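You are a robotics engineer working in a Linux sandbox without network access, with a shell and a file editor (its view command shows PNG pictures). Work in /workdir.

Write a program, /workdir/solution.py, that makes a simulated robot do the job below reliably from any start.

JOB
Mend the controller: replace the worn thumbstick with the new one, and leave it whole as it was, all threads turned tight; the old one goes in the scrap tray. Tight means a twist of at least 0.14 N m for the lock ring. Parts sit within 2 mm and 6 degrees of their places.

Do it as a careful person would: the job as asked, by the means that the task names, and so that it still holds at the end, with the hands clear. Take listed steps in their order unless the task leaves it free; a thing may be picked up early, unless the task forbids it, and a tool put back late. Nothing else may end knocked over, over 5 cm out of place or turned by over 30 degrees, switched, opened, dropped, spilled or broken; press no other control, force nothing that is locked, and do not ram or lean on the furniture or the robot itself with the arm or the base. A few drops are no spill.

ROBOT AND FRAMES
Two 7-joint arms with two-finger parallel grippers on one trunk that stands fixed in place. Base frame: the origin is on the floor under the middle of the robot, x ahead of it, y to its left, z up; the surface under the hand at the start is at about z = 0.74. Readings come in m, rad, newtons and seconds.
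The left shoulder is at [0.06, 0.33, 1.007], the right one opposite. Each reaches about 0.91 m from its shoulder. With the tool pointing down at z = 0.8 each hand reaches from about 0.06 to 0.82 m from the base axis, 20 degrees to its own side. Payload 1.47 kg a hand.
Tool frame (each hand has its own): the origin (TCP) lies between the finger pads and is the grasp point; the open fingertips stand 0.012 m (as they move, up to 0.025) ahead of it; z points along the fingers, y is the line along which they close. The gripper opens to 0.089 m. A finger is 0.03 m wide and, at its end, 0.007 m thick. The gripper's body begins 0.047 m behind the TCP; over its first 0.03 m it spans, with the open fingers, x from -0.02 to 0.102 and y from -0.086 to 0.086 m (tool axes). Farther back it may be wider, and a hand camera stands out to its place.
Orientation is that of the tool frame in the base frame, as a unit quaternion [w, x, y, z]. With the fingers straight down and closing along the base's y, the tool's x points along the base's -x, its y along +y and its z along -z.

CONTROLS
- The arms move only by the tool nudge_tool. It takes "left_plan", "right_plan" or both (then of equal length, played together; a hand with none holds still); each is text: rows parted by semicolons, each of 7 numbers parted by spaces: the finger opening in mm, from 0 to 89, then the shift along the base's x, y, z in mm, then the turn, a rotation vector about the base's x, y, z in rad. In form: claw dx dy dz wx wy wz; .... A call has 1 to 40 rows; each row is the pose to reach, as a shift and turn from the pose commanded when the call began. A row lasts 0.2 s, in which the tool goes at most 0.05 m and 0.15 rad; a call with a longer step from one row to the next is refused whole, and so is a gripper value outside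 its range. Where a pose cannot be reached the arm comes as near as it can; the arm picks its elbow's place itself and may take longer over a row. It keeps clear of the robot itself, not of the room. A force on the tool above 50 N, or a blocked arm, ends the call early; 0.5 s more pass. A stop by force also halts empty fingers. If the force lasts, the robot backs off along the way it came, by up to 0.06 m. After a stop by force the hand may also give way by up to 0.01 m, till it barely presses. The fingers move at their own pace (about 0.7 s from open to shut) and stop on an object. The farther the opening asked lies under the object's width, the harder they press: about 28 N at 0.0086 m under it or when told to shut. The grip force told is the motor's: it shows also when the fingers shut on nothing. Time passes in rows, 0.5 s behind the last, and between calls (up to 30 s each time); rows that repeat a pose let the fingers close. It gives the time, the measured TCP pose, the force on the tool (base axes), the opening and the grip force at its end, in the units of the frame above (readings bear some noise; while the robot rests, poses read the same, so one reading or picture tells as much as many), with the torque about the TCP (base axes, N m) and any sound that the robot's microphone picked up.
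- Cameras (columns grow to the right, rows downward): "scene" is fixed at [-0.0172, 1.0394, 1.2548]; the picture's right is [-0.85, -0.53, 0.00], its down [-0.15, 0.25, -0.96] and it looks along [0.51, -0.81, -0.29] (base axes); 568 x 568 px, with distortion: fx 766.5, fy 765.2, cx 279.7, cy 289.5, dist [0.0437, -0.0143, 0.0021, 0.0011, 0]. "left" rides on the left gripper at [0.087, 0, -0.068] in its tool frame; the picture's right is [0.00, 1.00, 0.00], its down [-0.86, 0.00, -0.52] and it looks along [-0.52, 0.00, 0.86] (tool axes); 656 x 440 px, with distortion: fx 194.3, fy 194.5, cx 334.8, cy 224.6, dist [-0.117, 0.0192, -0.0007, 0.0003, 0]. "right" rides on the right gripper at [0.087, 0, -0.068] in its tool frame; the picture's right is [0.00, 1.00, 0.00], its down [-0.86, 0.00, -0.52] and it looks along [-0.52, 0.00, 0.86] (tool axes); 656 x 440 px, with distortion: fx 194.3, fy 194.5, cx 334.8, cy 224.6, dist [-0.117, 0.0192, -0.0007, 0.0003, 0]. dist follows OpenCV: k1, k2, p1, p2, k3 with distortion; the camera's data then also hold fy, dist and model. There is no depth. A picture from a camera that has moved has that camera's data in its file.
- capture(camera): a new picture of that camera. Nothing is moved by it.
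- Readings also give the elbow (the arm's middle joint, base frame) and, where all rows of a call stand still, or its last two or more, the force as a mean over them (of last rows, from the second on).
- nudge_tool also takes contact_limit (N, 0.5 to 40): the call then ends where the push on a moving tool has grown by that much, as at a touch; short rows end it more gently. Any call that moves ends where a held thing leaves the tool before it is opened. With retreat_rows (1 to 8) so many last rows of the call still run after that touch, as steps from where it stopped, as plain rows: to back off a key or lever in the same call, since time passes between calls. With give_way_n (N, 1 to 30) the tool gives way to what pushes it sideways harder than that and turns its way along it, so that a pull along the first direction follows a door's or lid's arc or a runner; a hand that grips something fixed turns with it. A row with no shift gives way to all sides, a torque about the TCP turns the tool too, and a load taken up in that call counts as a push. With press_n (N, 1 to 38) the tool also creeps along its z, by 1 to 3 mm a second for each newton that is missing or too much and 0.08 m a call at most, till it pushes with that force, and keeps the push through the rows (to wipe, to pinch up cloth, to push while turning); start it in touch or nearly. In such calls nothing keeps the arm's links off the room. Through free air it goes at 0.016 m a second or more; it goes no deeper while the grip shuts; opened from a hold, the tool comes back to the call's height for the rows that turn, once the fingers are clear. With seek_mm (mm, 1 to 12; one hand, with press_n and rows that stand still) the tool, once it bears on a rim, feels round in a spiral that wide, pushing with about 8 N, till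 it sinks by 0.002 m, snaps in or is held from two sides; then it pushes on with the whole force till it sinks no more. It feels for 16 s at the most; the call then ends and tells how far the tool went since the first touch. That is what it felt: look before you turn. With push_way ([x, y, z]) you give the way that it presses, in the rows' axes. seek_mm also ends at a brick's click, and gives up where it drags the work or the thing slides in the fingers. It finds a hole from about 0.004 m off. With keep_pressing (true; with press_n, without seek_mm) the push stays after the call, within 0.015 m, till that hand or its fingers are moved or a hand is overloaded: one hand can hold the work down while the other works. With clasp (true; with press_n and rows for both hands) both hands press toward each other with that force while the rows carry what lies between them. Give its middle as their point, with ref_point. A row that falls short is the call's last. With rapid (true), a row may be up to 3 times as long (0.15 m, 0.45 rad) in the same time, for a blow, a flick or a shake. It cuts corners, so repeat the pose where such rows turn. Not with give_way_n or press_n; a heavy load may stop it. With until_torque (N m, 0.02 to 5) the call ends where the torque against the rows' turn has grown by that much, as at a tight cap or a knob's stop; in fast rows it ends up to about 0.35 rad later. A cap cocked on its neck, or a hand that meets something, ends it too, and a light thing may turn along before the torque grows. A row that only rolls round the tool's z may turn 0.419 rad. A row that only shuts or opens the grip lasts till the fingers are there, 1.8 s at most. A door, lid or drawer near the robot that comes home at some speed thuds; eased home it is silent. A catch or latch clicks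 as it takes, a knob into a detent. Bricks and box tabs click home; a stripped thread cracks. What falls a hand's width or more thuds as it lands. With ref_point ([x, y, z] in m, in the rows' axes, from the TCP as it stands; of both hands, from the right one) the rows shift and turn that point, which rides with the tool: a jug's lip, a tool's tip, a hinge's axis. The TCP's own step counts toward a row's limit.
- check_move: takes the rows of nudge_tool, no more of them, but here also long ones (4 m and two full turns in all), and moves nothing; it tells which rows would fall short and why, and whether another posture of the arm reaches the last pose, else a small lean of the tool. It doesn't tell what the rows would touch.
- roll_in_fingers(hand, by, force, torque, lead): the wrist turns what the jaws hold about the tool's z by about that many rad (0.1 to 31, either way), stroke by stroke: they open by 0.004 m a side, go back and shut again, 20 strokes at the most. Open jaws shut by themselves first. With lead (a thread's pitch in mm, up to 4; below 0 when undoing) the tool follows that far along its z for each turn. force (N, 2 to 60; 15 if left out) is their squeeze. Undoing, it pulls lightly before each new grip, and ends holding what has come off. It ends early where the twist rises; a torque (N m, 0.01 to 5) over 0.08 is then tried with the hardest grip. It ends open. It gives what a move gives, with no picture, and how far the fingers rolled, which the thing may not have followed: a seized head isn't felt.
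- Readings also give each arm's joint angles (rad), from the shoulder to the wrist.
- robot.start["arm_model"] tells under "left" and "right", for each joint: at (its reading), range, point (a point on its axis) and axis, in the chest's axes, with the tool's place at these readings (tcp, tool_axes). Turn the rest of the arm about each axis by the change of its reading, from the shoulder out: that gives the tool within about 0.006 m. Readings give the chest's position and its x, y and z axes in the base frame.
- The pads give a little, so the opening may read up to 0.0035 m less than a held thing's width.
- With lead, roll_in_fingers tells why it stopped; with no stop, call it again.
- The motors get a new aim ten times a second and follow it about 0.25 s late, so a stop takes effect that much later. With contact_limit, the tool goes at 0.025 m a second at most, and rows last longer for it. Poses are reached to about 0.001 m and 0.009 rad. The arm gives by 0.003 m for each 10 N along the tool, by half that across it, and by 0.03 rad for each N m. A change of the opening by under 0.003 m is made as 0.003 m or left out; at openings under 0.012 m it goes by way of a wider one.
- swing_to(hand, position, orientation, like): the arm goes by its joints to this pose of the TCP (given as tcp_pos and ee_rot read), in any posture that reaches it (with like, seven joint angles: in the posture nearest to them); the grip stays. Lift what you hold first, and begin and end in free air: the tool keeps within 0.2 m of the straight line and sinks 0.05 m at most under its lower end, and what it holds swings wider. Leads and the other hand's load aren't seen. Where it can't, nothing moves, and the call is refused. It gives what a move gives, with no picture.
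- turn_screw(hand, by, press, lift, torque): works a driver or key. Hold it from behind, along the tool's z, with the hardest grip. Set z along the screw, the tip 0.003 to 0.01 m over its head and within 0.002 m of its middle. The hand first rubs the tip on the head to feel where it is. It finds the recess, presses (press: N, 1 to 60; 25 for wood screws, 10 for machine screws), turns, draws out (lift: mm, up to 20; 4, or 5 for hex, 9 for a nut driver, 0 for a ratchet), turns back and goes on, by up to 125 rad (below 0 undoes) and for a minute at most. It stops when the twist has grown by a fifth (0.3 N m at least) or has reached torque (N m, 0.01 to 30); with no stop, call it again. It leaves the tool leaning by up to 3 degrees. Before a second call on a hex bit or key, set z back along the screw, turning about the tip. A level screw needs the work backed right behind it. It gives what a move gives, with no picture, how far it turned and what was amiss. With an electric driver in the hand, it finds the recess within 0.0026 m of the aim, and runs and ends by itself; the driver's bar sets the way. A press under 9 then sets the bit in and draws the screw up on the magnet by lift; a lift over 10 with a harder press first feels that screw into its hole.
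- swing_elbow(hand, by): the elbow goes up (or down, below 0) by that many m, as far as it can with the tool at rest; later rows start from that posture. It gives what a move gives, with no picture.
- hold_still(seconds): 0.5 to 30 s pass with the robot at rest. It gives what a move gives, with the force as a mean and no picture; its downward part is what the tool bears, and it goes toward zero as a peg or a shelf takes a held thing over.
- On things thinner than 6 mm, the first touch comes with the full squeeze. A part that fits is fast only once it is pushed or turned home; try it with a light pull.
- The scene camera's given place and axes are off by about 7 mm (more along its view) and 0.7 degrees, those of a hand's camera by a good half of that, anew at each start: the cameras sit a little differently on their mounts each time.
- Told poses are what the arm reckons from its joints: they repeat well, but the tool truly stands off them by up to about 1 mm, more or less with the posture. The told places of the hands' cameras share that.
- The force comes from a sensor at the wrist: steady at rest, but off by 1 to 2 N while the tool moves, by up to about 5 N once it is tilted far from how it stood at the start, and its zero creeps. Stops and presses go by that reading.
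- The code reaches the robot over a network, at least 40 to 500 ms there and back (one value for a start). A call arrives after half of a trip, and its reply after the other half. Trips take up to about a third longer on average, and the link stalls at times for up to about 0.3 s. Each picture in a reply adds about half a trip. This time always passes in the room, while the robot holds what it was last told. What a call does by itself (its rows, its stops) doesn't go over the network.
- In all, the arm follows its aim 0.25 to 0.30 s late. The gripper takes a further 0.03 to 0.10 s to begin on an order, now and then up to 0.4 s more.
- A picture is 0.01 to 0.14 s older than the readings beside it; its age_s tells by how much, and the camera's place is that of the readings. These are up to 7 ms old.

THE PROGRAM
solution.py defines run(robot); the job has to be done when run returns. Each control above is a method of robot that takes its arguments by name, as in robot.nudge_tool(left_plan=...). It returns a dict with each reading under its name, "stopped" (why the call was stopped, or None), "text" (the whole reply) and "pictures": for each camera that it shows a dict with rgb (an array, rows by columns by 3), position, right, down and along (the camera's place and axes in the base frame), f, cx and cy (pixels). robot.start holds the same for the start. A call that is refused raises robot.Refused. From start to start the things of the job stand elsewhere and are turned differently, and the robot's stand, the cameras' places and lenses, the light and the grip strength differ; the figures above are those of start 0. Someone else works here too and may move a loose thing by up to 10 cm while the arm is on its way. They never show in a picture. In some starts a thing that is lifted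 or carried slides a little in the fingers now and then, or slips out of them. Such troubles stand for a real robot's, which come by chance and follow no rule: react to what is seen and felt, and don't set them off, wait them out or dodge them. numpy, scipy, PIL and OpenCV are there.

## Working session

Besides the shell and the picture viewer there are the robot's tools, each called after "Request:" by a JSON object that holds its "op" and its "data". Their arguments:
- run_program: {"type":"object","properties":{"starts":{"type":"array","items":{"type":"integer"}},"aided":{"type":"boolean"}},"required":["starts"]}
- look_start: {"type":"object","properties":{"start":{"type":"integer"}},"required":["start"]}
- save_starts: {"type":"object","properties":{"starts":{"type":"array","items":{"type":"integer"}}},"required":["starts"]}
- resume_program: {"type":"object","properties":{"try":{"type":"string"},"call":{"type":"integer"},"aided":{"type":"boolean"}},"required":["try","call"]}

Start 0 reads:
clock: 0.0
left_tcp_pos: [0.4963, 0.3442, 1.0492]
left_ee_rot: [-0.001, 0.0, 1.0, 0.0]
left_wrist_force: [0.0, 0.1, 0.1]
left_ft_torque: [-0.02, -0.01, 0.0]
left_finger_gap: 0.0887
left_grasp_force: 0.0
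left_joint angles: [-1.468, -0.51, 1.162, 1.939, 0.468, 1.438, 2.717]
left_elbow: [0.0952, 0.2009, 1.273]
right_tcp_pos: [0.388, -0.0554, 1.0553]
right_ee_rot: [0.001, -0.001, 1.0, 0.0]
right_wrist_force: [-0.1, 0.0, -0.1]
right_ft_torque: [0.0, -0.02, 0.0]
right_finger_gap: 0.0887
right_grasp_force: 0.0
right_joint angles: [0.623, -0.176, 0.068, 1.977, 0.01, 1.339, -2.454]
right_elbow: [0.0581, -0.3271, 1.3051]
chest position: [0.0, 0.0, 1.0069]
chest axes: [[1.0, 0.0004, 0.0], [-0.0004, 1.0, 0.0], [0.0, 0.0, 1.0]]
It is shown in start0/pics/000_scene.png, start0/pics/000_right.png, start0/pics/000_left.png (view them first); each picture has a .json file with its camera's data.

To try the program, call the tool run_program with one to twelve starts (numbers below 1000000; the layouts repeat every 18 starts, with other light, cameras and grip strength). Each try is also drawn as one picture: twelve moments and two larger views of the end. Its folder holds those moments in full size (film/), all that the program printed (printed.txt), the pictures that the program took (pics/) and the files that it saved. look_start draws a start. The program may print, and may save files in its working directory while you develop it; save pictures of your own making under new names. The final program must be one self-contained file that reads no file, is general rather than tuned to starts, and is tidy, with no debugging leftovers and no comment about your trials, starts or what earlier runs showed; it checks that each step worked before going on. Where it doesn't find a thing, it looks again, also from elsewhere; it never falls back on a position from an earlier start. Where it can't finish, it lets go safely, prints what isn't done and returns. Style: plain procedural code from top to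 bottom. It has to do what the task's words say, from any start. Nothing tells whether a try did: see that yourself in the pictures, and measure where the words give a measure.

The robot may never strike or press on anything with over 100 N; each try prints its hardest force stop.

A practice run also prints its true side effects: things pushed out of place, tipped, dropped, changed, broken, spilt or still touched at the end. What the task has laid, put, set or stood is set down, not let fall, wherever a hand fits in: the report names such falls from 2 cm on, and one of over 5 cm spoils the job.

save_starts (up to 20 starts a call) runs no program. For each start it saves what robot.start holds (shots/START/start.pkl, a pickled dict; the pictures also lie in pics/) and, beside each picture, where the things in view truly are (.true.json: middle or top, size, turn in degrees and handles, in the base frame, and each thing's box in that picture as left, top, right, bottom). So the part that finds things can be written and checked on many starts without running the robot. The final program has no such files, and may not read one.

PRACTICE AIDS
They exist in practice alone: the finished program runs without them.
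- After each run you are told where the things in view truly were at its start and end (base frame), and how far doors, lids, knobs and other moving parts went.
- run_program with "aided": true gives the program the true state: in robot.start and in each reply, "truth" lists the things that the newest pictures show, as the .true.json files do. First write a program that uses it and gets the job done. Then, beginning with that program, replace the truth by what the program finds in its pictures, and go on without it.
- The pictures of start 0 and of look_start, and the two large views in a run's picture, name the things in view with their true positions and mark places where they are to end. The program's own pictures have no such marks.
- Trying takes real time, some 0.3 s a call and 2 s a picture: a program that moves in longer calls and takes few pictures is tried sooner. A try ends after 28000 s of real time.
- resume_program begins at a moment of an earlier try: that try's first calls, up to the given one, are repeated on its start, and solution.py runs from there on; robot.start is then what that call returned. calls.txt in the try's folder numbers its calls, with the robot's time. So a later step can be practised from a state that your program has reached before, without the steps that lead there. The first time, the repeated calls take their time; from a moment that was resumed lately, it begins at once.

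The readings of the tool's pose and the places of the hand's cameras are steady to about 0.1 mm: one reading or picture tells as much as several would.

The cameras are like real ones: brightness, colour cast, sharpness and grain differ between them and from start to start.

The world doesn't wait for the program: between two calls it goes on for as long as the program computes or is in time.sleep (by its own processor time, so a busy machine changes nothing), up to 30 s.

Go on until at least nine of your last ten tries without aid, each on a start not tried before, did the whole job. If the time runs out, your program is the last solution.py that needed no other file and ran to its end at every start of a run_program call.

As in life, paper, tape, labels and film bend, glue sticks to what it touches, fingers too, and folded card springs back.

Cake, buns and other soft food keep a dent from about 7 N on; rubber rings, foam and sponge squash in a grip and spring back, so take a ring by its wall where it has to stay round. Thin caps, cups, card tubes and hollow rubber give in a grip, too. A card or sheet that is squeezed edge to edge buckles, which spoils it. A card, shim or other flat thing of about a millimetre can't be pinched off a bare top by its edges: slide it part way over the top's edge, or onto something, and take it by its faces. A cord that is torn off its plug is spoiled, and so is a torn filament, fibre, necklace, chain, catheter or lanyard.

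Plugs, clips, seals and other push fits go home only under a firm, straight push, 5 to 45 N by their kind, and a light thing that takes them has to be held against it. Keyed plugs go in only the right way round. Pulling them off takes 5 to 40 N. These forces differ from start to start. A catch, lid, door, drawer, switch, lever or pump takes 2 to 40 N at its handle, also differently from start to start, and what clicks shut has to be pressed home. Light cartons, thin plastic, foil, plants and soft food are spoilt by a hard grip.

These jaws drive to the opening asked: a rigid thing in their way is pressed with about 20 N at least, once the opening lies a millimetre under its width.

```bash
cd /workdir; ls -laR . | head -50; cat start0/pics/*.json
```

```text
.:
total 16
drwxr-xr-x  4 agent agent 4096 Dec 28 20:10 .
drwxr-xr-x 22 root  root  4096 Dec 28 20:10 ..
drwxr-xr-x  2 agent agent 4096 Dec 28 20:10 pics
drwxr-xr-x  3 agent agent 4096 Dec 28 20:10 start0

./pics:
total 8
drwxr-xr-x 2 agent agent 4096 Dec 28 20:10 .
drwxr-xr-x 4 agent agent 4096 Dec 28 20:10 ..

./start0:
total 12
drwxr-xr-x 3 agent agent 4096 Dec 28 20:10 .
drwxr-xr-x 4 agent agent 4096 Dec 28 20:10 ..
drwxr-xr-x 2 agent agent 4096 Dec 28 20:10 pics

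./start0/pics:
total 1160
drwxr-xr-x 2 agent agent   4096 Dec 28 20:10 .
drwxr-xr-x 3 agent agent   4096 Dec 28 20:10 ..
-rw-r--r-- 1 agent agent    272 Jan  1  1970 000_left.json
-rw-r--r-- 1 agent agent 372696 Jan  1  1970 000_left.png
-rw-r--r-- 1 agent agent    275 Jan  1  1970 000_right.json
-rw-r--r-- 1 agent agent 304684 Jan  1  1970 000_right.png
-rw-r--r-- 1 agent agent    276 Jan  1  1970 000_scene.json
-rw-r--r-- 1 agent agent 483786 Jan  1  1970 000_scene.png
{"position": [0.4094, 0.3442, 1.1163], "right": [0.0007, 1.0, 0.0008], "down": [0.8563, -0.001, 0.5165], "along": [0.5165, 0.0003, -0.8563], "f": 194.3, "cx": 334.8, "cy": 224.6, "fy": 194.5, "dist": [-0.117, 0.0192, -0.0007, 0.0003, 0], "model": "radial", "age_s": 0.068}{"position": [0.3014, -0.0554, 1.1221], "right": [-0.0001, 1.0, 0.0008], "down": [0.8548, -0.0003, 0.5191], "along": [0.5191, 0.0007, -0.8548], "f": 194.3, "cx": 334.8, "cy": 224.6, "fy": 194.5, "dist": [-0.117, 0.0192, -0.0007, 0.0003, 0], "model": "radial", "age_s": 0.085}{"position": [-0.0172, 1.0394, 1.2548], "right": [-0.8486, -0.529, 0.0], "down": [-0.1546, 0.248, -0.9563], "along": [0.5059, -0.8116, -0.2923], "f": 766.5, "cx": 279.7, "cy": 289.5, "fy": 765.2, "dist": [0.0437, -0.0143, 0.0021, 0.0011, 0], "model": "radial", "age_s": 0.086}
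```

View /workdir/start0/pics/000_scene.png

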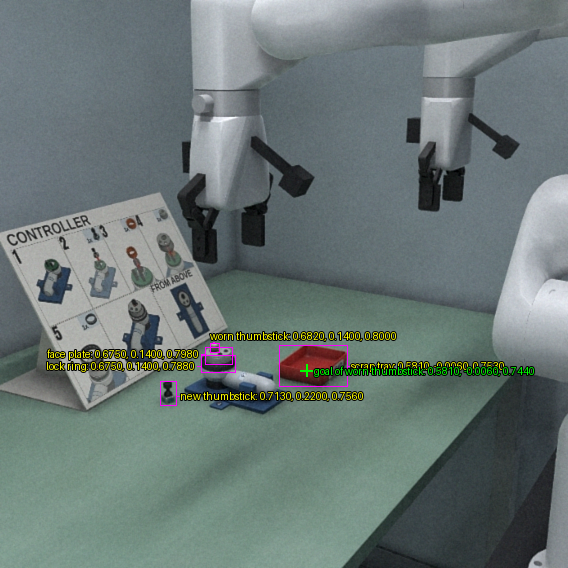

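View /workdir/start0/pics/000_right.png

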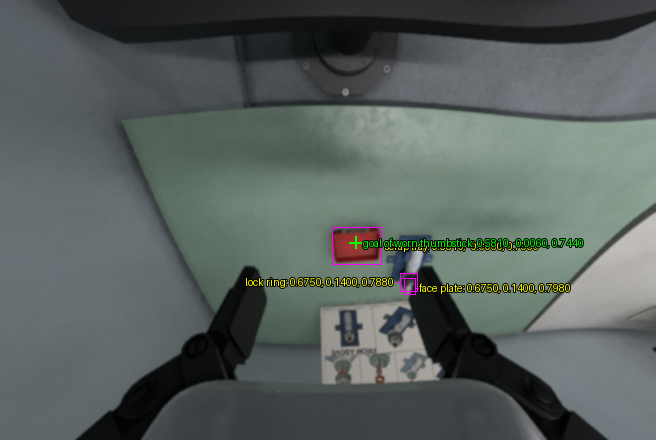

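View /workdir/start0/pics/000_left.png

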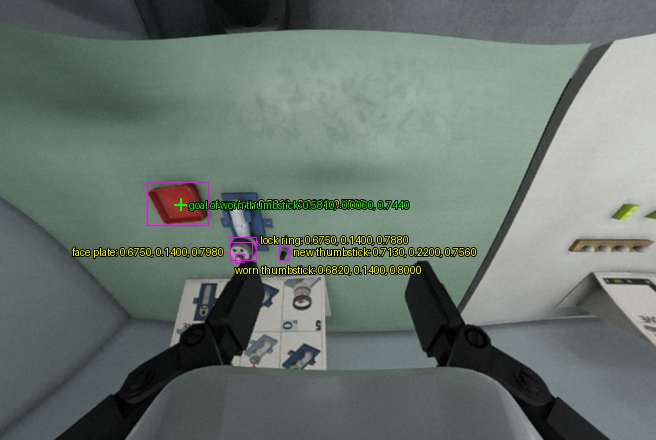

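Request:
{"op": "save_starts", "data": {"starts": [0,1,2,3,4,5,6,7,8,9,10,11,12,13,14,15,16,17]}}

```text
shots/0: start.pkl, pics/000_scene.true.json, pics/000_right.true.json, pics/000_left.true.json
shots/1: start.pkl, pics/000_scene.true.json, pics/000_right.true.json, pics/000_left.true.json
shots/2: start.pkl, pics/000_scene.true.json, pics/000_right.true.json, pics/000_left.true.json
shots/3: start.pkl, pics/000_scene.true.json, pics/000_right.true.json, pics/000_left.true.json
shots/4: start.pkl, pics/000_scene.true.json, pics/000_right.true.json, pics/000_left.true.json
shots/5: start.pkl, pics/000_scene.true.json, pics/000_right.true.json, pics/000_left.true.json
shots/6: start.pkl, pics/000_scene.true.json, pics/000_right.true.json, pics/000_left.true.json
shots/7: start.pkl, pics/000_scene.true.json, pics/000_right.true.json, pics/000_left.true.json
shots/8: start.pkl, pics/000_scene.true.json, pics/000_right.true.json, pics/000_left.true.json
shots/9: start.pkl, pics/000_scene.true.json, pics/000_right.true.json, pics/000_left.true.json
shots/10: start.pkl, pics/000_scene.true.json, pics/000_right.true.json, pics/000_left.true.json
shots/11: start.pkl, pics/000_scene.true.json, pics/000_right.true.json, pics/000_left.true.json
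shots/12: start.pkl, pics/000_scene.true.json, pics/000_right.true.json, pics/000_left.true.json
shots/13: start.pkl, pics/000_scene.true.json, pics/000_right.true.json, pics/000_left.true.json
shots/14: start.pkl, pics/000_scene.true.json, pics/000_right.true.json, pics/000_left.true.json
shots/15: start.pkl, pics/000_scene.true.json, pics/000_right.true.json, pics/000_left.true.json
shots/16: start.pkl, pics/000_scene.true.json, pics/000_right.true.json, pics/000_left.true.json
shots/17: start.pkl, pics/000_scene.true.json, pics/000_right.true.json, pics/000_left.true.json
```

```bash
cd /workdir; ls -R shots | head -30; cat shots/0/pics/*.true.json; python3 -c "
import pickle
d=pickle.load(open('shots/0/start.pkl','rb'))
for k,v in d.items():
    if k!='pictures': print(k, v)
print({k:(v if k!='rgb' else v.shape) for k,v in d['pictures']['left'].items()})
"; nproc; free -g; python3 -c "import cv2, scipy, numpy; print(cv2.__version__, scipy.__version__, numpy.__version__)"; pip list 2>/dev/null
```

```text
shots:
0
1
10
11
12
13
14
15
16
17
2
3
4
5
6
7
8
9

shots/0:
pics
start.pkl

shots/0/pics:
000_left.json
000_left.png
000_left.true.json
000_right.json
000_right.png
{"time_s": 0.0, "things": [{"name": "new thumbstick", "centre": [0.713, 0.22, 0.756], "size": [0.017, 0.017, 0.033], "yaw": 160.0, "tilt": 0, "foot_top_z": [0.74, 0.773], "box": [279, 246, 289, 260]}, {"name": "face plate", "centre": [0.675, 0.14, 0.798], "size": [0.047, 0.047, 0.017], "yaw": -90.0, "tilt": 0, "foot_top_z": [0.789, 0.806], "box": [230, 242, 252, 260]}, {"name": "lock ring", "centre": [0.675, 0.14, 0.788], "size": [0.054, 0.054, 0.012], "yaw": -90.0, "tilt": 0, "foot_top_z": [0.782, 0.794], "box": [230, 237, 256, 260]}, {"name": "worn thumbstick", "centre": [0.682, 0.14, 0.8], "size": [0.017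, 0.017, 0.033], "yaw": -90.0, "tilt": 0, "foot_top_z": [0.784, 0.817], "box": [235, 254, 244, 262]}, {"name": "scrap tray", "top": [0.581, -0.006, 0.744], "size": [0.104, 0.079], "yaw": -85.0}, {"name": "scrap tray", "centre": [0.581, -0.006, 0.753], "size": [0.11, 0.085, 0.026], "yaw": -85.0, "tilt": 0, "foot_top_z": [0.74, 0.766], "box": [147, 182, 208, 225]}]}{"time_s": 0.0, "things": [{"name": "new thumbstick", "centre": [0.713, 0.22, 0.756], "size": [0.017, 0.017, 0.033], "yaw": 160.0, "tilt": 0, "foot_top_z": [0.74, 0.773]}, {"name": "face plate", "centre": [0.675, 0.14, 0.798], "size": [0.047, 0.047, 0.017], "yaw": -90.0, "tilt": 0, "foot_top_z": [0.789, 0.806], "box": [404, 278, 415, 294]}, {"name": "lock ring", "centre": [0.675, 0.14, 0.788], "size": [0.054, 0.054, 0.012], "yaw": -90.0, "tilt": 0, "foot_top_z": [0.782, 0.794], "box": [400, 273, 417, 291]}, {"name": "worn thumbstick", "centre": [0.682, 0.14, 0.8], "size": [0.017, 0.017, 0.033], "yaw": -90.0, "tilt": 0, "foot_top_z": [0.784, 0.817]}, {"name": "scrap tray", "top": [0.581, -0.006, 0.744], "size": [0.104, 0.079], "yaw": -85.0}, {"name": "scrap tray", "centre": [0.581, -0.006, 0.753], "size": [0.11, 0.085, 0.026], "yaw": -85.0, "tilt": 0, "foot_top_z": [0.74, 0.766], "box": [332, 227, 381, 264]}]}{"time_s": 0.0, "things": [{"name": "new thumbstick", "centre": [0.713, 0.22, 0.756], "size": [0.017, 0.017, 0.033], "yaw": 160.0, "tilt": 0, "foot_top_z": [0.74, 0.773], "box": [160, 381, 176, 405]}, {"name": "face plate", "centre": [0.675, 0.14, 0.798], "size": [0.047, 0.047, 0.017], "yaw": -90.0, "tilt": 0, "foot_top_z": [0.789, 0.806], "box": [205, 347, 232, 364]}, {"name": "lock ring", "centre": [0.675, 0.14, 0.788], "size": [0.054, 0.054, 0.012], "yaw": -90.0, "tilt": 0, "foot_top_z": [0.782, 0.794], "box":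 [201, 355, 235, 372]}, {"name": "worn thumbstick", "centre": [0.682, 0.14, 0.8], "size": [0.017, 0.017, 0.033], "yaw": -90.0, "tilt": 0, "foot_top_z": [0.784, 0.817], "box": [210, 343, 219, 352]}, {"name": "scrap tray", "top": [0.581, -0.006, 0.744], "size": [0.104, 0.079], "yaw": -85.0}, {"name": "scrap tray", "centre": [0.581, -0.006, 0.753], "size": [0.11, 0.085, 0.026], "yaw": -85.0, "tilt": 0, "foot_top_z": [0.74, 0.766], "box": [279, 345, 347, 386]}]}stopped None
text clock: 0.0
left_tcp_pos: [0.4963, 0.3442, 1.0492]
left_ee_rot: [-0.001, 0.0, 1.0, 0.0]
left_wrist_force: [0.0, 0.1, 0.1]
left_ft_torque: [-0.02, -0.01, 0.0]
left_finger_gap: 0.0887
left_grasp_force: 0.0
left_joint angles: [-1.468, -0.51, 1.162, 1.939, 0.468, 1.438, 2.717]
left_elbow: [0.0952, 0.2009, 1.273]
right_tcp_pos: [0.388, -0.0554, 1.0553]
right_ee_rot: [0.001, -0.001, 1.0, 0.0]
right_wrist_force: [-0.1, 0.0, -0.1]
right_ft_torque: [0.0, -0.02, 0.0]
right_finger_gap: 0.0887
right_grasp_force: 0.0
right_joint angles: [0.623, -0.176, 0.068, 1.977, 0.01, 1.339, -2.454]
right_elbow: [0.0581, -0.3271, 1.3051]
chest position: [0.0, 0.0, 1.0069]
chest axes: [[1.0, 0.0004, 0.0], [-0.0004, 1.0, 0.0], [0.0, 0.0, 1.0]]
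clock 0.0
left_tcp_pos [0.4963, 0.3442, 1.0492]
left_ee_rot [-0.001, 0.0, 1.0, 0.0]
left_wrist_force [0.0, 0.1, 0.1]
left_ft_torque [-0.02, -0.01, 0.0]
left_finger_gap 0.0887
left_grasp_force 0.0
left_joint angles [-1.468, -0.51, 1.162, 1.939, 0.468, 1.438, 2.717]
left_elbow [0.0952, 0.2009, 1.273]
right_tcp_pos [0.388, -0.0554, 1.0553]
right_ee_rot [0.001, -0.001, 1.0, 0.0]
right_wrist_force [-0.1, 0.0, -0.1]
right_ft_torque [0.0, -0.02, 0.0]
right_finger_gap 0.0887
right_grasp_force 0.0
right_joint angles [0.623, -0.176, 0.068, 1.977, 0.01, 1.339, -2.454]
right_elbow [0.0581, -0.3271, 1.3051]
chest position [0.0, 0.0, 1.0069]
chest axes [[1.0, 0.0004, 0.0], [-0.0004, 1.0, 0.0], [0.0, 0.0, 1.0]]
arm_model {'left': {'at': [-1.46782, -0.50894, 1.16291, 1.93836, 0.4674, 1.4378, 2.71783], 'range': [[-3.05433, 3.05433], [-2.02458, 2.05949], [-3.05433, 3.05433], [-0.05236, 3.15905], [-3.05433, 3.05433], [-1.65806, 3.10669], [-3.05433, 3.05433]], 'point': [[0.06, 0.33, 0.0], [0.06, 0.33, 0.0], [0.0453, 0.188, 0.2559], [0.0951, 0.2011, 0.266], [0.4273, 0.3127, 0.2889], [0.4273, 0.3127, 0.2889], [0.4965, 0.3439, 0.1918]], 'axis': [[0.0, 0.0, -1.0], [-0.9947, 0.1029, 0.0], [0.0501, 0.4847, -0.8733], [-0.3122, 0.8382, 0.4473], [-0.9033, -0.4076, 0.1334], [-0.4112, 0.9115, 0.0008], [0.0011, -0.0004, 1.0]], 'slides': [False, False, False, False, False, False, False], 'tcp': [0.4963, 0.344, 0.042], 'tool_axes': [[-1.0, 0.0, 0.0011], [0.0, 1.0, 0.0004], [-0.0011, 0.0004, -1.0]]}, 'right': {'at': [0.62308, -0.1768, 0.06772, 1.97746, 0.01117, 1.33902, -2.45481], 'range': [[-3.05433, 3.05433], [-2.02458, 2.05949], [-3.05433, 3.05433], [-0.05236, 3.15905], [-3.05433, 3.05433], [-1.65806, 3.10669], [-3.05433, 3.05433]], 'point': [[0.06, -0.33, 0.0], [0.06, -0.33, 0.0], [0.0181, -0.3601, 0.2884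], [0.0579, -0.3271, 0.2976], [0.3288, -0.1036, 0.2949], [0.3288, -0.1036, 0.2949], [0.3877, -0.0554, 0.198]], 'axis': [[0.0, 0.0, 1.0], [-0.5836, 0.812, 0.0], [-0.1429, -0.1027, 0.9844], [-0.6364, 0.7713, -0.0119], [0.7527, 0.6176, -0.2282], [-0.6345, 0.7729, -0.001], [0.0018, 0.0002, -1.0]], 'slides': [False, False, False, False, False, False, False], 'tcp': [0.388, -0.0554, 0.0483], 'tool_axes': [[-1.0, -0.0006, -0.0018], [-0.0006, 1.0, 0.0002], [0.0018, 0.0002, -1.0]]}}
{'position': array([0.4094, 0.3442, 1.1163]), 'right': array([7.e-04, 1.e+00, 8.e-04]), 'down': array([ 0.8563, -0.001 ,  0.5165]), 'along': array([ 5.165e-01,  3.000e-04, -8.563e-01]), 'f': 194.3, 'cx': 334.8, 'cy': 224.6, 'fy': 194.5, 'dist': array([-0.117 ,  0.0192, -0.0007,  0.0003,  0.    ]), 'model': 'radial', 'age_s': 0.068, 'rgb': (440, 656, 3)}
2
               total        used        free      shared  buff/cache   available
Mem:               3           0           3           0           0           3
Swap:              0           0           0
4.12.0 1.16.1 2.3.5
```

```bash
cd /workdir; mkdir -p tmp; cat > util.py <<'E'
import pickle, json, numpy as np, cv2
def load(s):
    return pickle.load(open(f'/workdir/shots/{s}/start.pkl','rb'))
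def truth(s):
    out={}
    for c in ('scene','left','right'):
        for t in json.load(open(f'/workdir/shots/{s}/pics/000_{c}.true.json'))['things']:
            out.setdefault(t['name']+('_top' if 'top' in t else ''),t)
    return out
E
python3 -c "
from util import *
for s in range(18):
    t=truth(s); d=load(s)
    print(s, d['left_tcp_pos'], d['right_tcp_pos'], d['pictures']['scene']['position'])
    for k,v in t.items(): print('    ',k,v.get('centre',v.get('top')),v['size'],v['yaw'],v.get('foot_top_z'))
ims=[load(s)['pictures']['scene']['rgb'] for s in range(18)]
for j in range(2):
    m=np.vstack([np.hstack(ims[j*9+i*3:j*9+i*3+3]) for i in range(3)])
    cv2.imwrite(f'tmp/m{j}.png',m[...,::-1])
im=load(0)['pictures']['scene']['rgb'][180:440,0:360]
cv2.imwrite('tmp/a.png',cv2.resize(im,None,fx=4,fy=4,interpolation=cv2.INTER_CUBIC)[...,::-1])
"
```

```text
0 [0.4963, 0.3442, 1.0492] [0.388, -0.0554, 1.0553] [-0.0172  1.0394  1.2548]
     new thumbstick [0.713, 0.22, 0.756] [0.017, 0.017, 0.033] 160.0 [0.74, 0.773]
     face plate [0.675, 0.14, 0.798] [0.047, 0.047, 0.017] -90.0 [0.789, 0.806]
     lock ring [0.675, 0.14, 0.788] [0.054, 0.054, 0.012] -90.0 [0.782, 0.794]
     worn thumbstick [0.682, 0.14, 0.8] [0.017, 0.017, 0.033] -90.0 [0.784, 0.817]
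     scrap tray_top [0.581, -0.006, 0.744] [0.104, 0.079] -85.0 None
     scrap tray [0.581, -0.006, 0.753] [0.11, 0.085, 0.026] -85.0 [0.74, 0.766]
1 [0.3877, 0.2535, 1.053] [0.3712, -0.1253, 1.1073] [0.2276 1.0523 1.2848]
     new thumbstick [0.581, -0.005, 0.756] [0.017, 0.017, 0.033] 81.0 [0.74, 0.773]
     face plate [0.625, 0.14, 0.798] [0.047, 0.047, 0.017] -90.0 [0.789, 0.806]
     lock ring [0.625, 0.14, 0.788] [0.054, 0.054, 0.012] -90.0 [0.782, 0.794]
     worn thumbstick [0.632, 0.14, 0.8] [0.017, 0.017, 0.033] -90.0 [0.784, 0.817]
     scrap tray_top [0.642, -0.126, 0.744] [0.104, 0.079] 78.0 None
2 [0.4286, 0.1743, 1.0793] [0.4249, -0.1833, 1.0728] [0.286  0.6775 1.1532]
     new thumbstick [0.535, 0.025, 0.756] [0.017, 0.017, 0.033] 61.0 [0.74, 0.773]
     face plate [0.625, 0.09, 0.798] [0.047, 0.047, 0.017] -90.0 [0.789, 0.806]
     lock ring [0.625, 0.09, 0.788] [0.054, 0.054, 0.012] -90.0 [0.782, 0.794]
     worn thumbstick [0.632, 0.09, 0.8] [0.017, 0.017, 0.033] -90.0 [0.784, 0.817]
     scrap tray_top [0.601, -0.104, 0.744] [0.104, 0.079] -43.0 None
     scrap tray [0.601, -0.104, 0.753] [0.11, 0.085, 0.026] -43.0 [0.74, 0.766]
3 [0.4248, 0.1827, 1.0391] [0.449, -0.1121, 1.0418] [0.286  0.7501 1.0901]
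     new thumbstick [0.517, -0.048, 0.756] [0.017, 0.017, 0.033] 174.0 [0.74, 0.773]
     face plate [0.625, 0.09, 0.798] [0.047, 0.047, 0.017] -90.0 [0.789, 0.806]
     lock ring [0.625, 0.09, 0.788] [0.054, 0.054, 0.012] -90.0 [0.782, 0.794]
     worn thumbstick [0.632, 0.09, 0.8] [0.017, 0.017, 0.033] -90.0 [0.784, 0.817]
     scrap tray_top [0.677, -0.04, 0.744] [0.104, 0.079] -91.0 None
     scrap tray [0.677, -0.04, 0.753] [0.11, 0.085, 0.026] -91.0 [0.74, 0.766]
4 [0.3973, 0.2383, 1.0986] [0.4891, -0.1054, 1.0269] [0.1454 0.7041 1.1278]
     new thumbstick [0.614, 0.023, 0.756] [0.017, 0.017, 0.033] 138.0 [0.74, 0.773]
     face plate [0.675, 0.14, 0.798] [0.047, 0.047, 0.017] -90.0 [0.789, 0.806]
     lock ring [0.675, 0.14, 0.788] [0.054, 0.054, 0.012] -90.0 [0.782, 0.794]
     worn thumbstick [0.682, 0.14, 0.8] [0.017, 0.017, 0.033] -90.0 [0.784, 0.817]
     scrap tray_top [0.635, -0.149, 0.744] [0.104, 0.079] 169.0 None
     scrap tray [0.635, -0.149, 0.753] [0.11, 0.085, 0.026] 169.0 [0.74, 0.766]
5 [0.3797, 0.0938, 1.0721] [0.4157, -0.2028, 1.053] [0.3264 0.613  1.0741]
     new thumbstick [0.706, -0.094, 0.756] [0.017, 0.017, 0.033] -179.0 [0.74, 0.773]
     face plate [0.625, -0.01, 0.798] [0.047, 0.047, 0.017] -90.0 [0.789, 0.806]
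     lock ring [0.625, -0.01, 0.788] [0.054, 0.054, 0.012] -90.0 [0.782, 0.794]
     worn thumbstick [0.632, -0.01, 0.8] [0.017, 0.017, 0.033] -90.0 [0.784, 0.817]
     scrap tray_top [0.65, -0.195, 0.744] [0.104, 0.079] -91.0 None
     scrap tray [0.65, -0.195, 0.753] [0.11, 0.085, 0.026] -91.0 [0.74, 0.766]
6 [0.3398, 0.1935, 1.1125] [0.4262, -0.1799, 1.0672] [0.0702 0.6465 1.0682]
     new thumbstick [0.482, -0.099, 0.756] [0.017, 0.017, 0.033] -148.0 [0.74, 0.773]
     face plate [0.625, 0.09, 0.798] [0.047, 0.047, 0.017] -90.0 [0.789, 0.806]
     lock ring [0.625, 0.09, 0.788] [0.054, 0.054, 0.012] -90.0 [0.782, 0.794]
     worn thumbstick [0.632, 0.09, 0.8] [0.017, 0.017, 0.033] -90.0 [0.784, 0.817]
     scrap tray_top [0.677, -0.08, 0.744] [0.104, 0.079] -16.0 None
     scrap tray [0.677, -0.08, 0.753] [0.11, 0.085, 0.026] -16.0 [0.74, 0.766]
7 [0.3373, 0.1988, 1.1125] [0.4391, -0.1466, 1.0385] [0.0509 1.004  1.2054]
     new thumbstick [0.775, 0.024, 0.756] [0.017, 0.017, 0.033] -179.0 [0.74, 0.773]
     face plate [0.725, 0.14, 0.798] [0.047, 0.047, 0.017] -90.0 [0.789, 0.806]
     lock ring [0.725, 0.14, 0.788] [0.054, 0.054, 0.012] -90.0 [0.782, 0.794]
     worn thumbstick [0.732, 0.14, 0.8] [0.017, 0.017, 0.033] -90.0 [0.784, 0.817]
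     scrap tray_top [0.691, -0.106, 0.744] [0.104, 0.079] 3.0 None
     scrap tray [0.691, -0.106, 0.753] [0.11, 0.085, 0.026] 3.0 [0.74, 0.766]
8 [0.373, 0.1193, 1.0691] [0.3725, -0.1212, 1.0923] [0.096  0.5094 1.1447]
     new thumbstick [0.651, -0.017, 0.756] [0.017, 0.017, 0.033] -159.0 [0.74, 0.773]
     dust collar [0.632, 0.04, 0.799] [0.022, 0.022, 0.008] -90.0 [0.795, 0.803]
     face plate [0.625, 0.04, 0.798] [0.047, 0.047, 0.017] -90.0 [0.789, 0.806]
     lock ring [0.625, 0.04, 0.788] [0.054, 0.054, 0.012] -90.0 [0.782, 0.794]
     worn thumbstick [0.632, 0.04, 0.8] [0.017, 0.017, 0.033] -90.0 [0.784, 0.817]
     scrap tray_top [0.608, -0.154, 0.744] [0.104, 0.079] -105.0 None
     scrap tray [0.608, -0.154, 0.753] [0.11, 0.085, 0.026] -105.0 [0.74, 0.766]
9 [0.3839, 0.2589, 1.1139] [0.4448, -0.1284, 1.018] [0.0533 0.633  1.1164]
     new thumbstick [0.53, 0.227, 0.756] [0.017, 0.017, 0.033] 86.0 [0.74, 0.773]
     face plate [0.575, 0.09, 0.798] [0.047, 0.047, 0.017] -90.0 [0.789, 0.806]
     lock ring [0.575, 0.09, 0.788] [0.054, 0.054, 0.012] -90.0 [0.782, 0.794]
     worn thumbstick [0.582, 0.09, 0.8] [0.017, 0.017, 0.033] -90.0 [0.784, 0.817]
     scrap tray_top [0.473, -0.205, 0.744] [0.104, 0.079] 138.0 None
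     scrap tray [0.473, -0.205, 0.753] [0.11, 0.085, 0.026] 138.0 [0.74, 0.766]
     leaflet [0.812, 0.031, 0.873] [0.42, 0.193, 0.265] -85.0 [0.74, 1.005]
10 [0.354, 0.1675, 1.1042] [0.3585, -0.158, 1.0952] [0.1972 0.6524 1.0472]
     new thumbstick [0.652, -0.068, 0.756] [0.017, 0.017, 0.033] -167.0 [0.74, 0.773]
     face plate [0.675, 0.04, 0.798] [0.047, 0.047, 0.017] -90.0 [0.789, 0.806]
     lock ring [0.675, 0.04, 0.788] [0.054, 0.054, 0.012] -90.0 [0.782, 0.794]
     worn thumbstick [0.682, 0.04, 0.8] [0.017, 0.017, 0.033] -90.0 [0.784, 0.817]
     scrap tray_top [0.556, -0.177, 0.744] [0.104, 0.079] -173.0 None
     scrap tray [0.556, -0.177, 0.753] [0.11, 0.085, 0.026] -173.0 [0.74, 0.766]
11 [0.3948, 0.242, 1.0897] [0.4467, -0.1235, 1.0464] [0.2117 0.7246 1.0616]
     new thumbstick [0.578, -0.003, 0.756] [0.017, 0.017, 0.033] 85.0 [0.74, 0.773]
     face plate [0.575, 0.14, 0.798] [0.047, 0.047, 0.017] -90.0 [0.789, 0.806]
     lock ring [0.575, 0.14, 0.788] [0.054, 0.054, 0.012] -90.0 [0.782, 0.794]
     worn thumbstick [0.582, 0.14, 0.8] [0.017, 0.017, 0.033] -90.0 [0.784, 0.817]
     scrap tray_top [0.509, -0.189, 0.744] [0.104, 0.079] -81.0 None
     scrap tray [0.509, -0.189, 0.753] [0.11, 0.085, 0.026] -81.0 [0.74, 0.766]
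12 [0.3888, 0.2509, 1.0748] [0.4345, -0.159, 1.0275] [0.1771 0.7013 1.1932]
     new thumbstick [0.774, 0.042, 0.756] [0.017, 0.017, 0.033] 108.0 [0.74, 0.773]
     face plate [0.725, 0.14, 0.798] [0.047, 0.047, 0.017] -90.0 [0.789, 0.806]
     lock ring [0.725, 0.14, 0.788] [0.054, 0.054, 0.012] -90.0 [0.782, 0.794]
     worn thumbstick [0.732, 0.14, 0.8] [0.017, 0.017, 0.033] -90.0 [0.784, 0.817]
     scrap tray_top [0.645, -0.101, 0.744] [0.104, 0.079] 164.0 None
     scrap tray [0.645, -0.101, 0.753] [0.11, 0.085, 0.026] 164.0 [0.74, 0.766]
13 [0.4199, 0.1946, 1.0088] [0.3672, -0.1359, 1.0962] [0.3733 0.7704 1.2232]
     new thumbstick [0.705, -0.013, 0.756] [0.017, 0.017, 0.033] 165.0 [0.74, 0.773]
     face plate [0.675, 0.04, 0.798] [0.047, 0.047, 0.017] -90.0 [0.789, 0.806]
     lock ring [0.675, 0.04, 0.788] [0.054, 0.054, 0.012] -90.0 [0.782, 0.794]
     worn thumbstick [0.682, 0.04, 0.8] [0.017, 0.017, 0.033] -90.0 [0.784, 0.817]
     scrap tray_top [0.613, -0.089, 0.744] [0.104, 0.079] 88.0 None
     scrap tray [0.613, -0.089, 0.753] [0.11, 0.085, 0.026] 88.0 [0.74, 0.766]
14 [0.4299, 0.1698, 1.0424] [0.351, -0.1735, 1.1141] [0.3584 0.7167 1.2487]
     new thumbstick [0.614, -0.181, 0.756] [0.017, 0.017, 0.033] -102.0 [0.74, 0.773]
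     face plate [0.625, 0.04, 0.798] [0.047, 0.047, 0.017] -90.0 [0.789, 0.806]
     lock ring [0.625, 0.04, 0.788] [0.054, 0.054, 0.012] -90.0 [0.782, 0.794]
     worn thumbstick [0.632, 0.04, 0.8] [0.017, 0.017, 0.033] -90.0 [0.784, 0.817]
     scrap tray_top [0.465, -0.114, 0.744] [0.104, 0.079] -113.0 None
     scrap tray [0.465, -0.114, 0.753] [0.11, 0.085, 0.026] -113.0 [0.74, 0.766]
15 [0.4355, 0.1563, 1.0498] [0.3621, -0.1489, 1.1021] [-0.053   0.9362  1.3061]
     new thumbstick [0.54, -0.132, 0.756] [0.017, 0.017, 0.033] -5.0 [0.74, 0.773]
     face plate [0.625, 0.09, 0.798] [0.047, 0.047, 0.017] -90.0 [0.789, 0.806]
     lock ring [0.625, 0.09, 0.788] [0.054, 0.054, 0.012] -90.0 [0.782, 0.794]
     worn thumbstick [0.632, 0.09, 0.8] [0.017, 0.017, 0.033] -90.0 [0.784, 0.817]
     scrap tray_top [0.674, -0.079, 0.744] [0.104, 0.079] 61.0 None
16 [0.4034, 0.2274, 1.104] [0.442, -0.1373, 1.0268] [-0.1276  0.8109  1.3926]
     new thumbstick [0.607, -0.169, 0.756] [0.017, 0.017, 0.033] -15.0 [0.74, 0.773]
     face plate [0.675, 0.14, 0.798] [0.047, 0.047, 0.017] -90.0 [0.789, 0.806]
     lock ring [0.675, 0.14, 0.788] [0.054, 0.054, 0.012] -90.0 [0.782, 0.794]
     worn thumbstick [0.682, 0.14, 0.8] [0.017, 0.017, 0.033] -90.0 [0.784, 0.817]
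     scrap tray_top [0.639, -0.017, 0.744] [0.104, 0.079] 118.0 None
     scrap tray [0.639, -0.017, 0.753] [0.11, 0.085, 0.026] 118.0 [0.74, 0.766]
17 [0.3691, 0.1308, 1.1095] [0.4149, -0.2058, 1.0571] [0.1122 1.003  1.2353]
     new thumbstick [0.571, -0.076, 0.756] [0.017, 0.017, 0.033] -140.0 [0.74, 0.773]
     face plate [0.675, 0.04, 0.798] [0.047, 0.047, 0.017] -90.0 [0.789, 0.806]
     lock ring [0.675, 0.04, 0.788] [0.054, 0.054, 0.012] -90.0 [0.782, 0.794]
     worn thumbstick [0.682, 0.04, 0.8] [0.017, 0.017, 0.033] -90.0 [0.784, 0.817]
     scrap tray_top [0.697, -0.173, 0.744] [0.104, 0.079] -96.0 None
     scrap tray [0.697, -0.173, 0.753] [0.11, 0.085, 0.026] -96.0 [0.74, 0.766]
```

View /workdir/tmp/a.png

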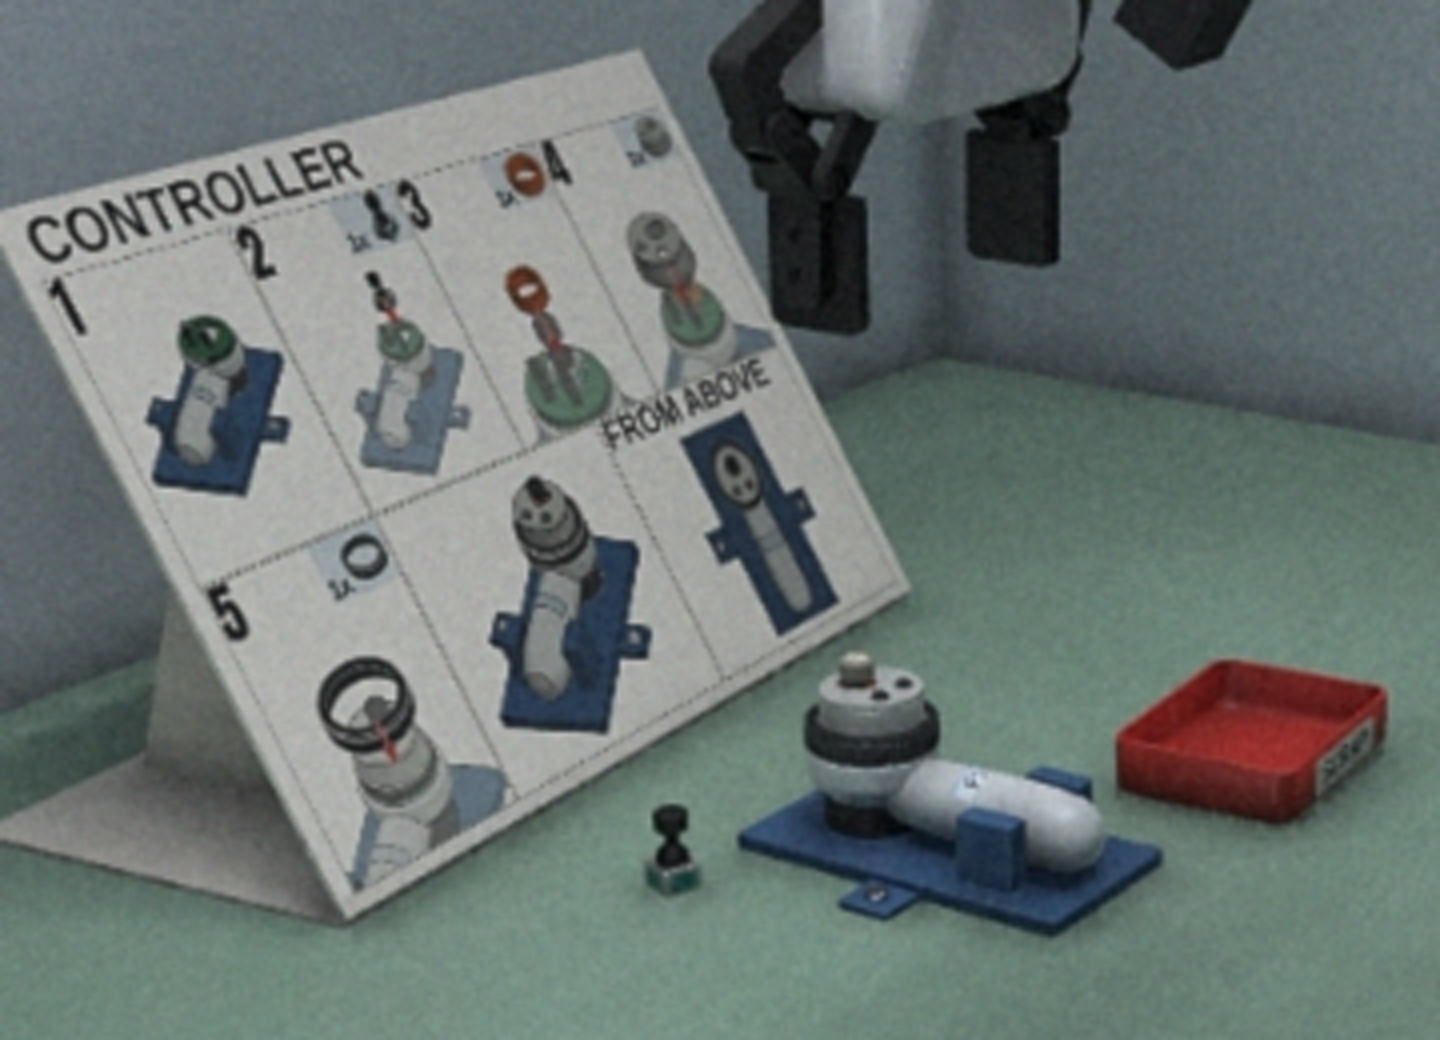

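View /workdir/tmp/m0.png

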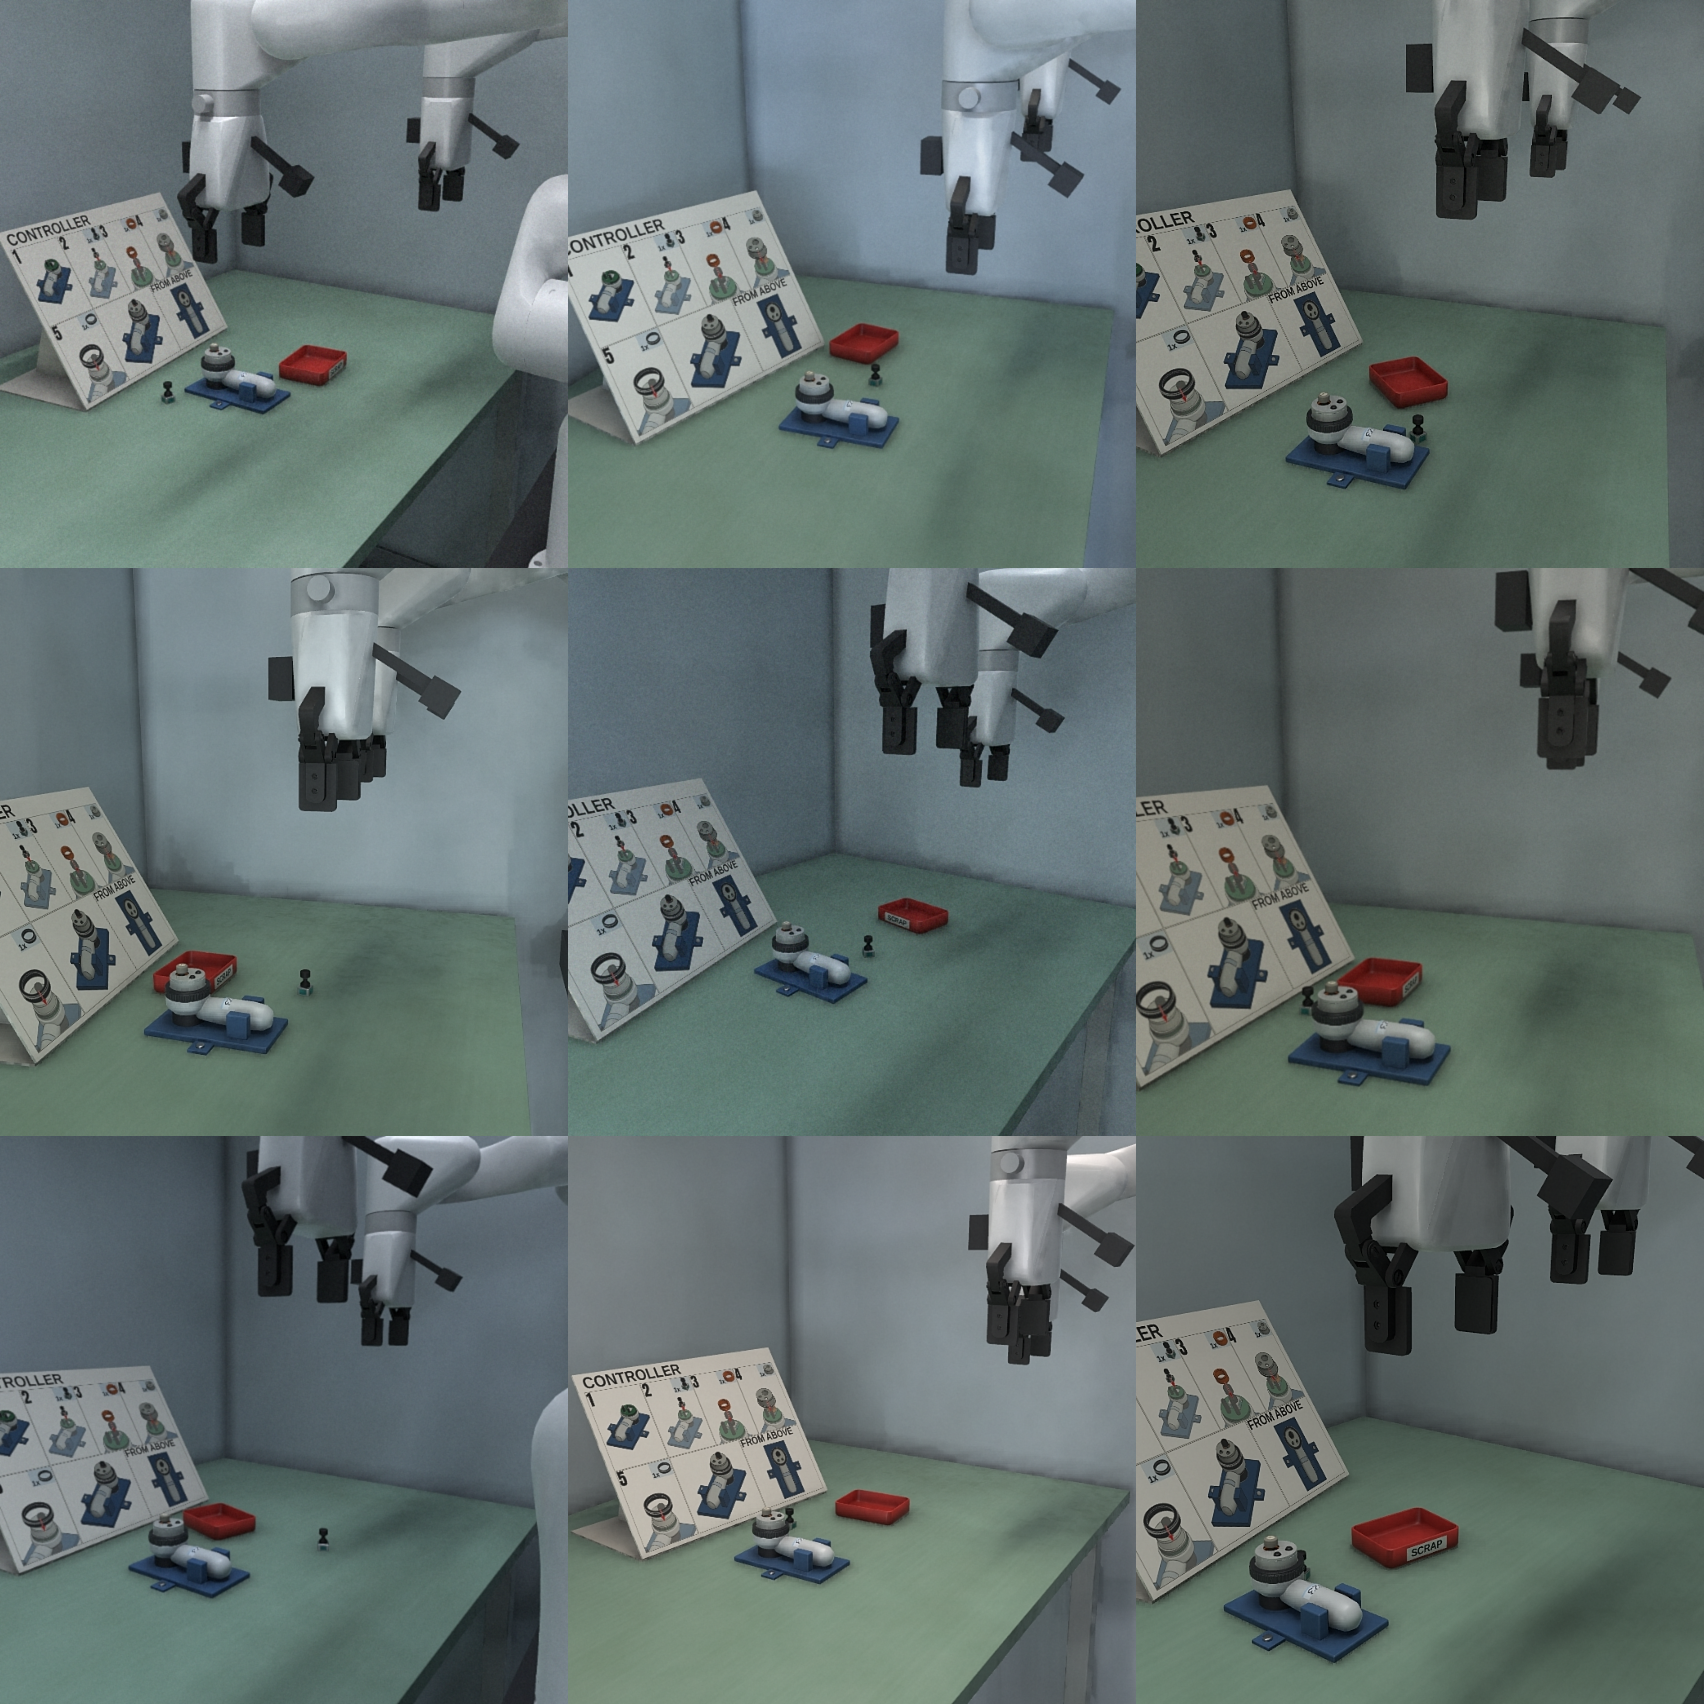

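```bash
cd /workdir; cat > lib0.py <<'E'
import numpy as np, cv2, pickle
from scipy.spatial.transform import Rotation as Rot
DOWN = np.array([[-1.,0,0],[0,1,0],[0,0,-1]])
S = {}
def rz(a): return Rot.from_rotvec([0,0,a]).as_matrix()
def ry(a): return Rot.from_rotvec([0,a,0]).as_matrix()
def rx(a): return Rot.from_rotvec([a,0,0]).as_matrix()
def init(robot):
    S['robot']=robot; S['r']=robot.start; S['gap']={'left':89,'right':89}; S['n']=0
def pose(h):
    r=S['r']; q=r[h+'_ee_rot']
    return np.array(r[h+'_tcp_pos']), Rot.from_quat([q[1],q[2],q[3],q[0]]).as_matrix()
def show(h,tag=''):
    r=S['r']; p,R=pose(h)
    print(tag,'t=%.1f'%r['clock'],'p',np.round(p*1000,1),'rv',np.round(Rot.from_matrix(R@DOWN.T).as_rotvec(),3),'F',r[h+'_wrist_force'],'T',r[h+'_ft_torque'],'gap',r[h+'_finger_gap'],'gf',r[h+'_grasp_force'],'stop',r['stopped'], 'q7',r[h+'_joint angles'][6])
def call(name,**kw):
    r=getattr(S['robot'],name)(**kw)
    if 'left_tcp_pos' in r: S['r']=r
    return r
def rows(h,rs,**kw):
    plan='; '.join('%.1f %.2f %.2f %.2f %.4f %.4f %.4f'%tuple(x) for x in rs)
    S['gap'][h]=rs[-1][0]
    return call('nudge_tool',**{h+'_plan':plan},**kw)
def move(h,p=None,R=None,gap=None,step=0.04,astep=0.14,hold=0,**kw):
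    p0,R0=pose(h)
    d=np.zeros(3) if p is None else np.array(p)-p0
    w=np.zeros(3) if R is None else Rot.from_matrix(R@R0.T).as_rotvec()
    g=S['gap'][h] if gap is None else gap
    n=int(max(1,np.ceil(np.linalg.norm(d)/step),np.ceil(np.linalg.norm(w)/astep)))
    rs=[[g,*(d*1000*k/n),*(w*k/n)] for k in range(1,n+1)]
    rs+= [rs[-1]]*hold
    return rows(h,rs,**kw)
def shift(h,d,w=(0,0,0),gap=None,step=0.04,astep=0.14,hold=0,**kw):
    d=np.array(d,float); w=np.array(w,float)
    g=S['gap'][h] if gap is None else gap
    n=int(max(1,np.ceil(np.linalg.norm(d)/step),np.ceil(np.linalg.norm(w)/astep)))
    rs=[[g,*(d*1000*k/n),*(w*k/n)] for k in range(1,n+1)]
    rs+= [rs[-1]]*hold
    return rows(h,rs,**kw)
def grip(h,gap,n=3):
    return rows(h,[[gap,0,0,0,0,0,0]]*n)
def snap(cam,name):
    r=call('capture',camera=cam)
    pic=r['pictures'][cam]
    pickle.dump({'pic':pic,'r':{k:v for k,v in S['r'].items() if k!='pictures'},'truth':r.get('truth')},open(name+'.pkl','wb'))
    return pic
def thing(name,r=None):
    r=r or S['robot'].start
    for t in r['truth']:
        if t['name']==name and 'centre' in t: return t
E
cat lib0.py > solution.py; cat >> solution.py <<'E'
def run(robot):
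    init(robot)
    print(robot.start['truth'])
    c=np.array([0.575,0.09,0.8]); n=np.array([0.53,0.227,0.756])
    h='left'
    move('right',[0.3,-0.35,1.05])
    # leaflet
    for i,(y,z,x) in enumerate([(0.15,0.99,0.72),(0.05,0.99,0.73),(-0.05,0.99,0.74),(0.15,0.91,0.68),(0.03,0.91,0.69)]):
        r=move(h,[x,y,z],ry(-0.45)@DOWN); show(h)
        if i==0: print(r['text'], r.keys(), r['pictures'].keys())
        snap(h,'leaf%d'%i)
    move(h,[0.6,0.09,0.92],DOWN)
    move(h,[0.595,0.09,0.85],DOWN); show(h); snap(h,'c0')
    move(h,[0.645,0.09,0.82],DOWN); show(h); snap(h,'c1')
    move(h,[0.645,0.09,0.86],DOWN); 
    move(h,[0.54,0.227,0.86],DOWN); 
    move(h,[0.54,0.227,0.80],DOWN); show(h); snap(h,'n0')
    move(h,[0.58,0.227,0.80],DOWN); 
    move(h,[0.58,0.227,0.77],DOWN); show(h); snap(h,'n1')
    move(h,[0.58,0.227,0.90],DOWN); 
E
```

```text
(no output)
```

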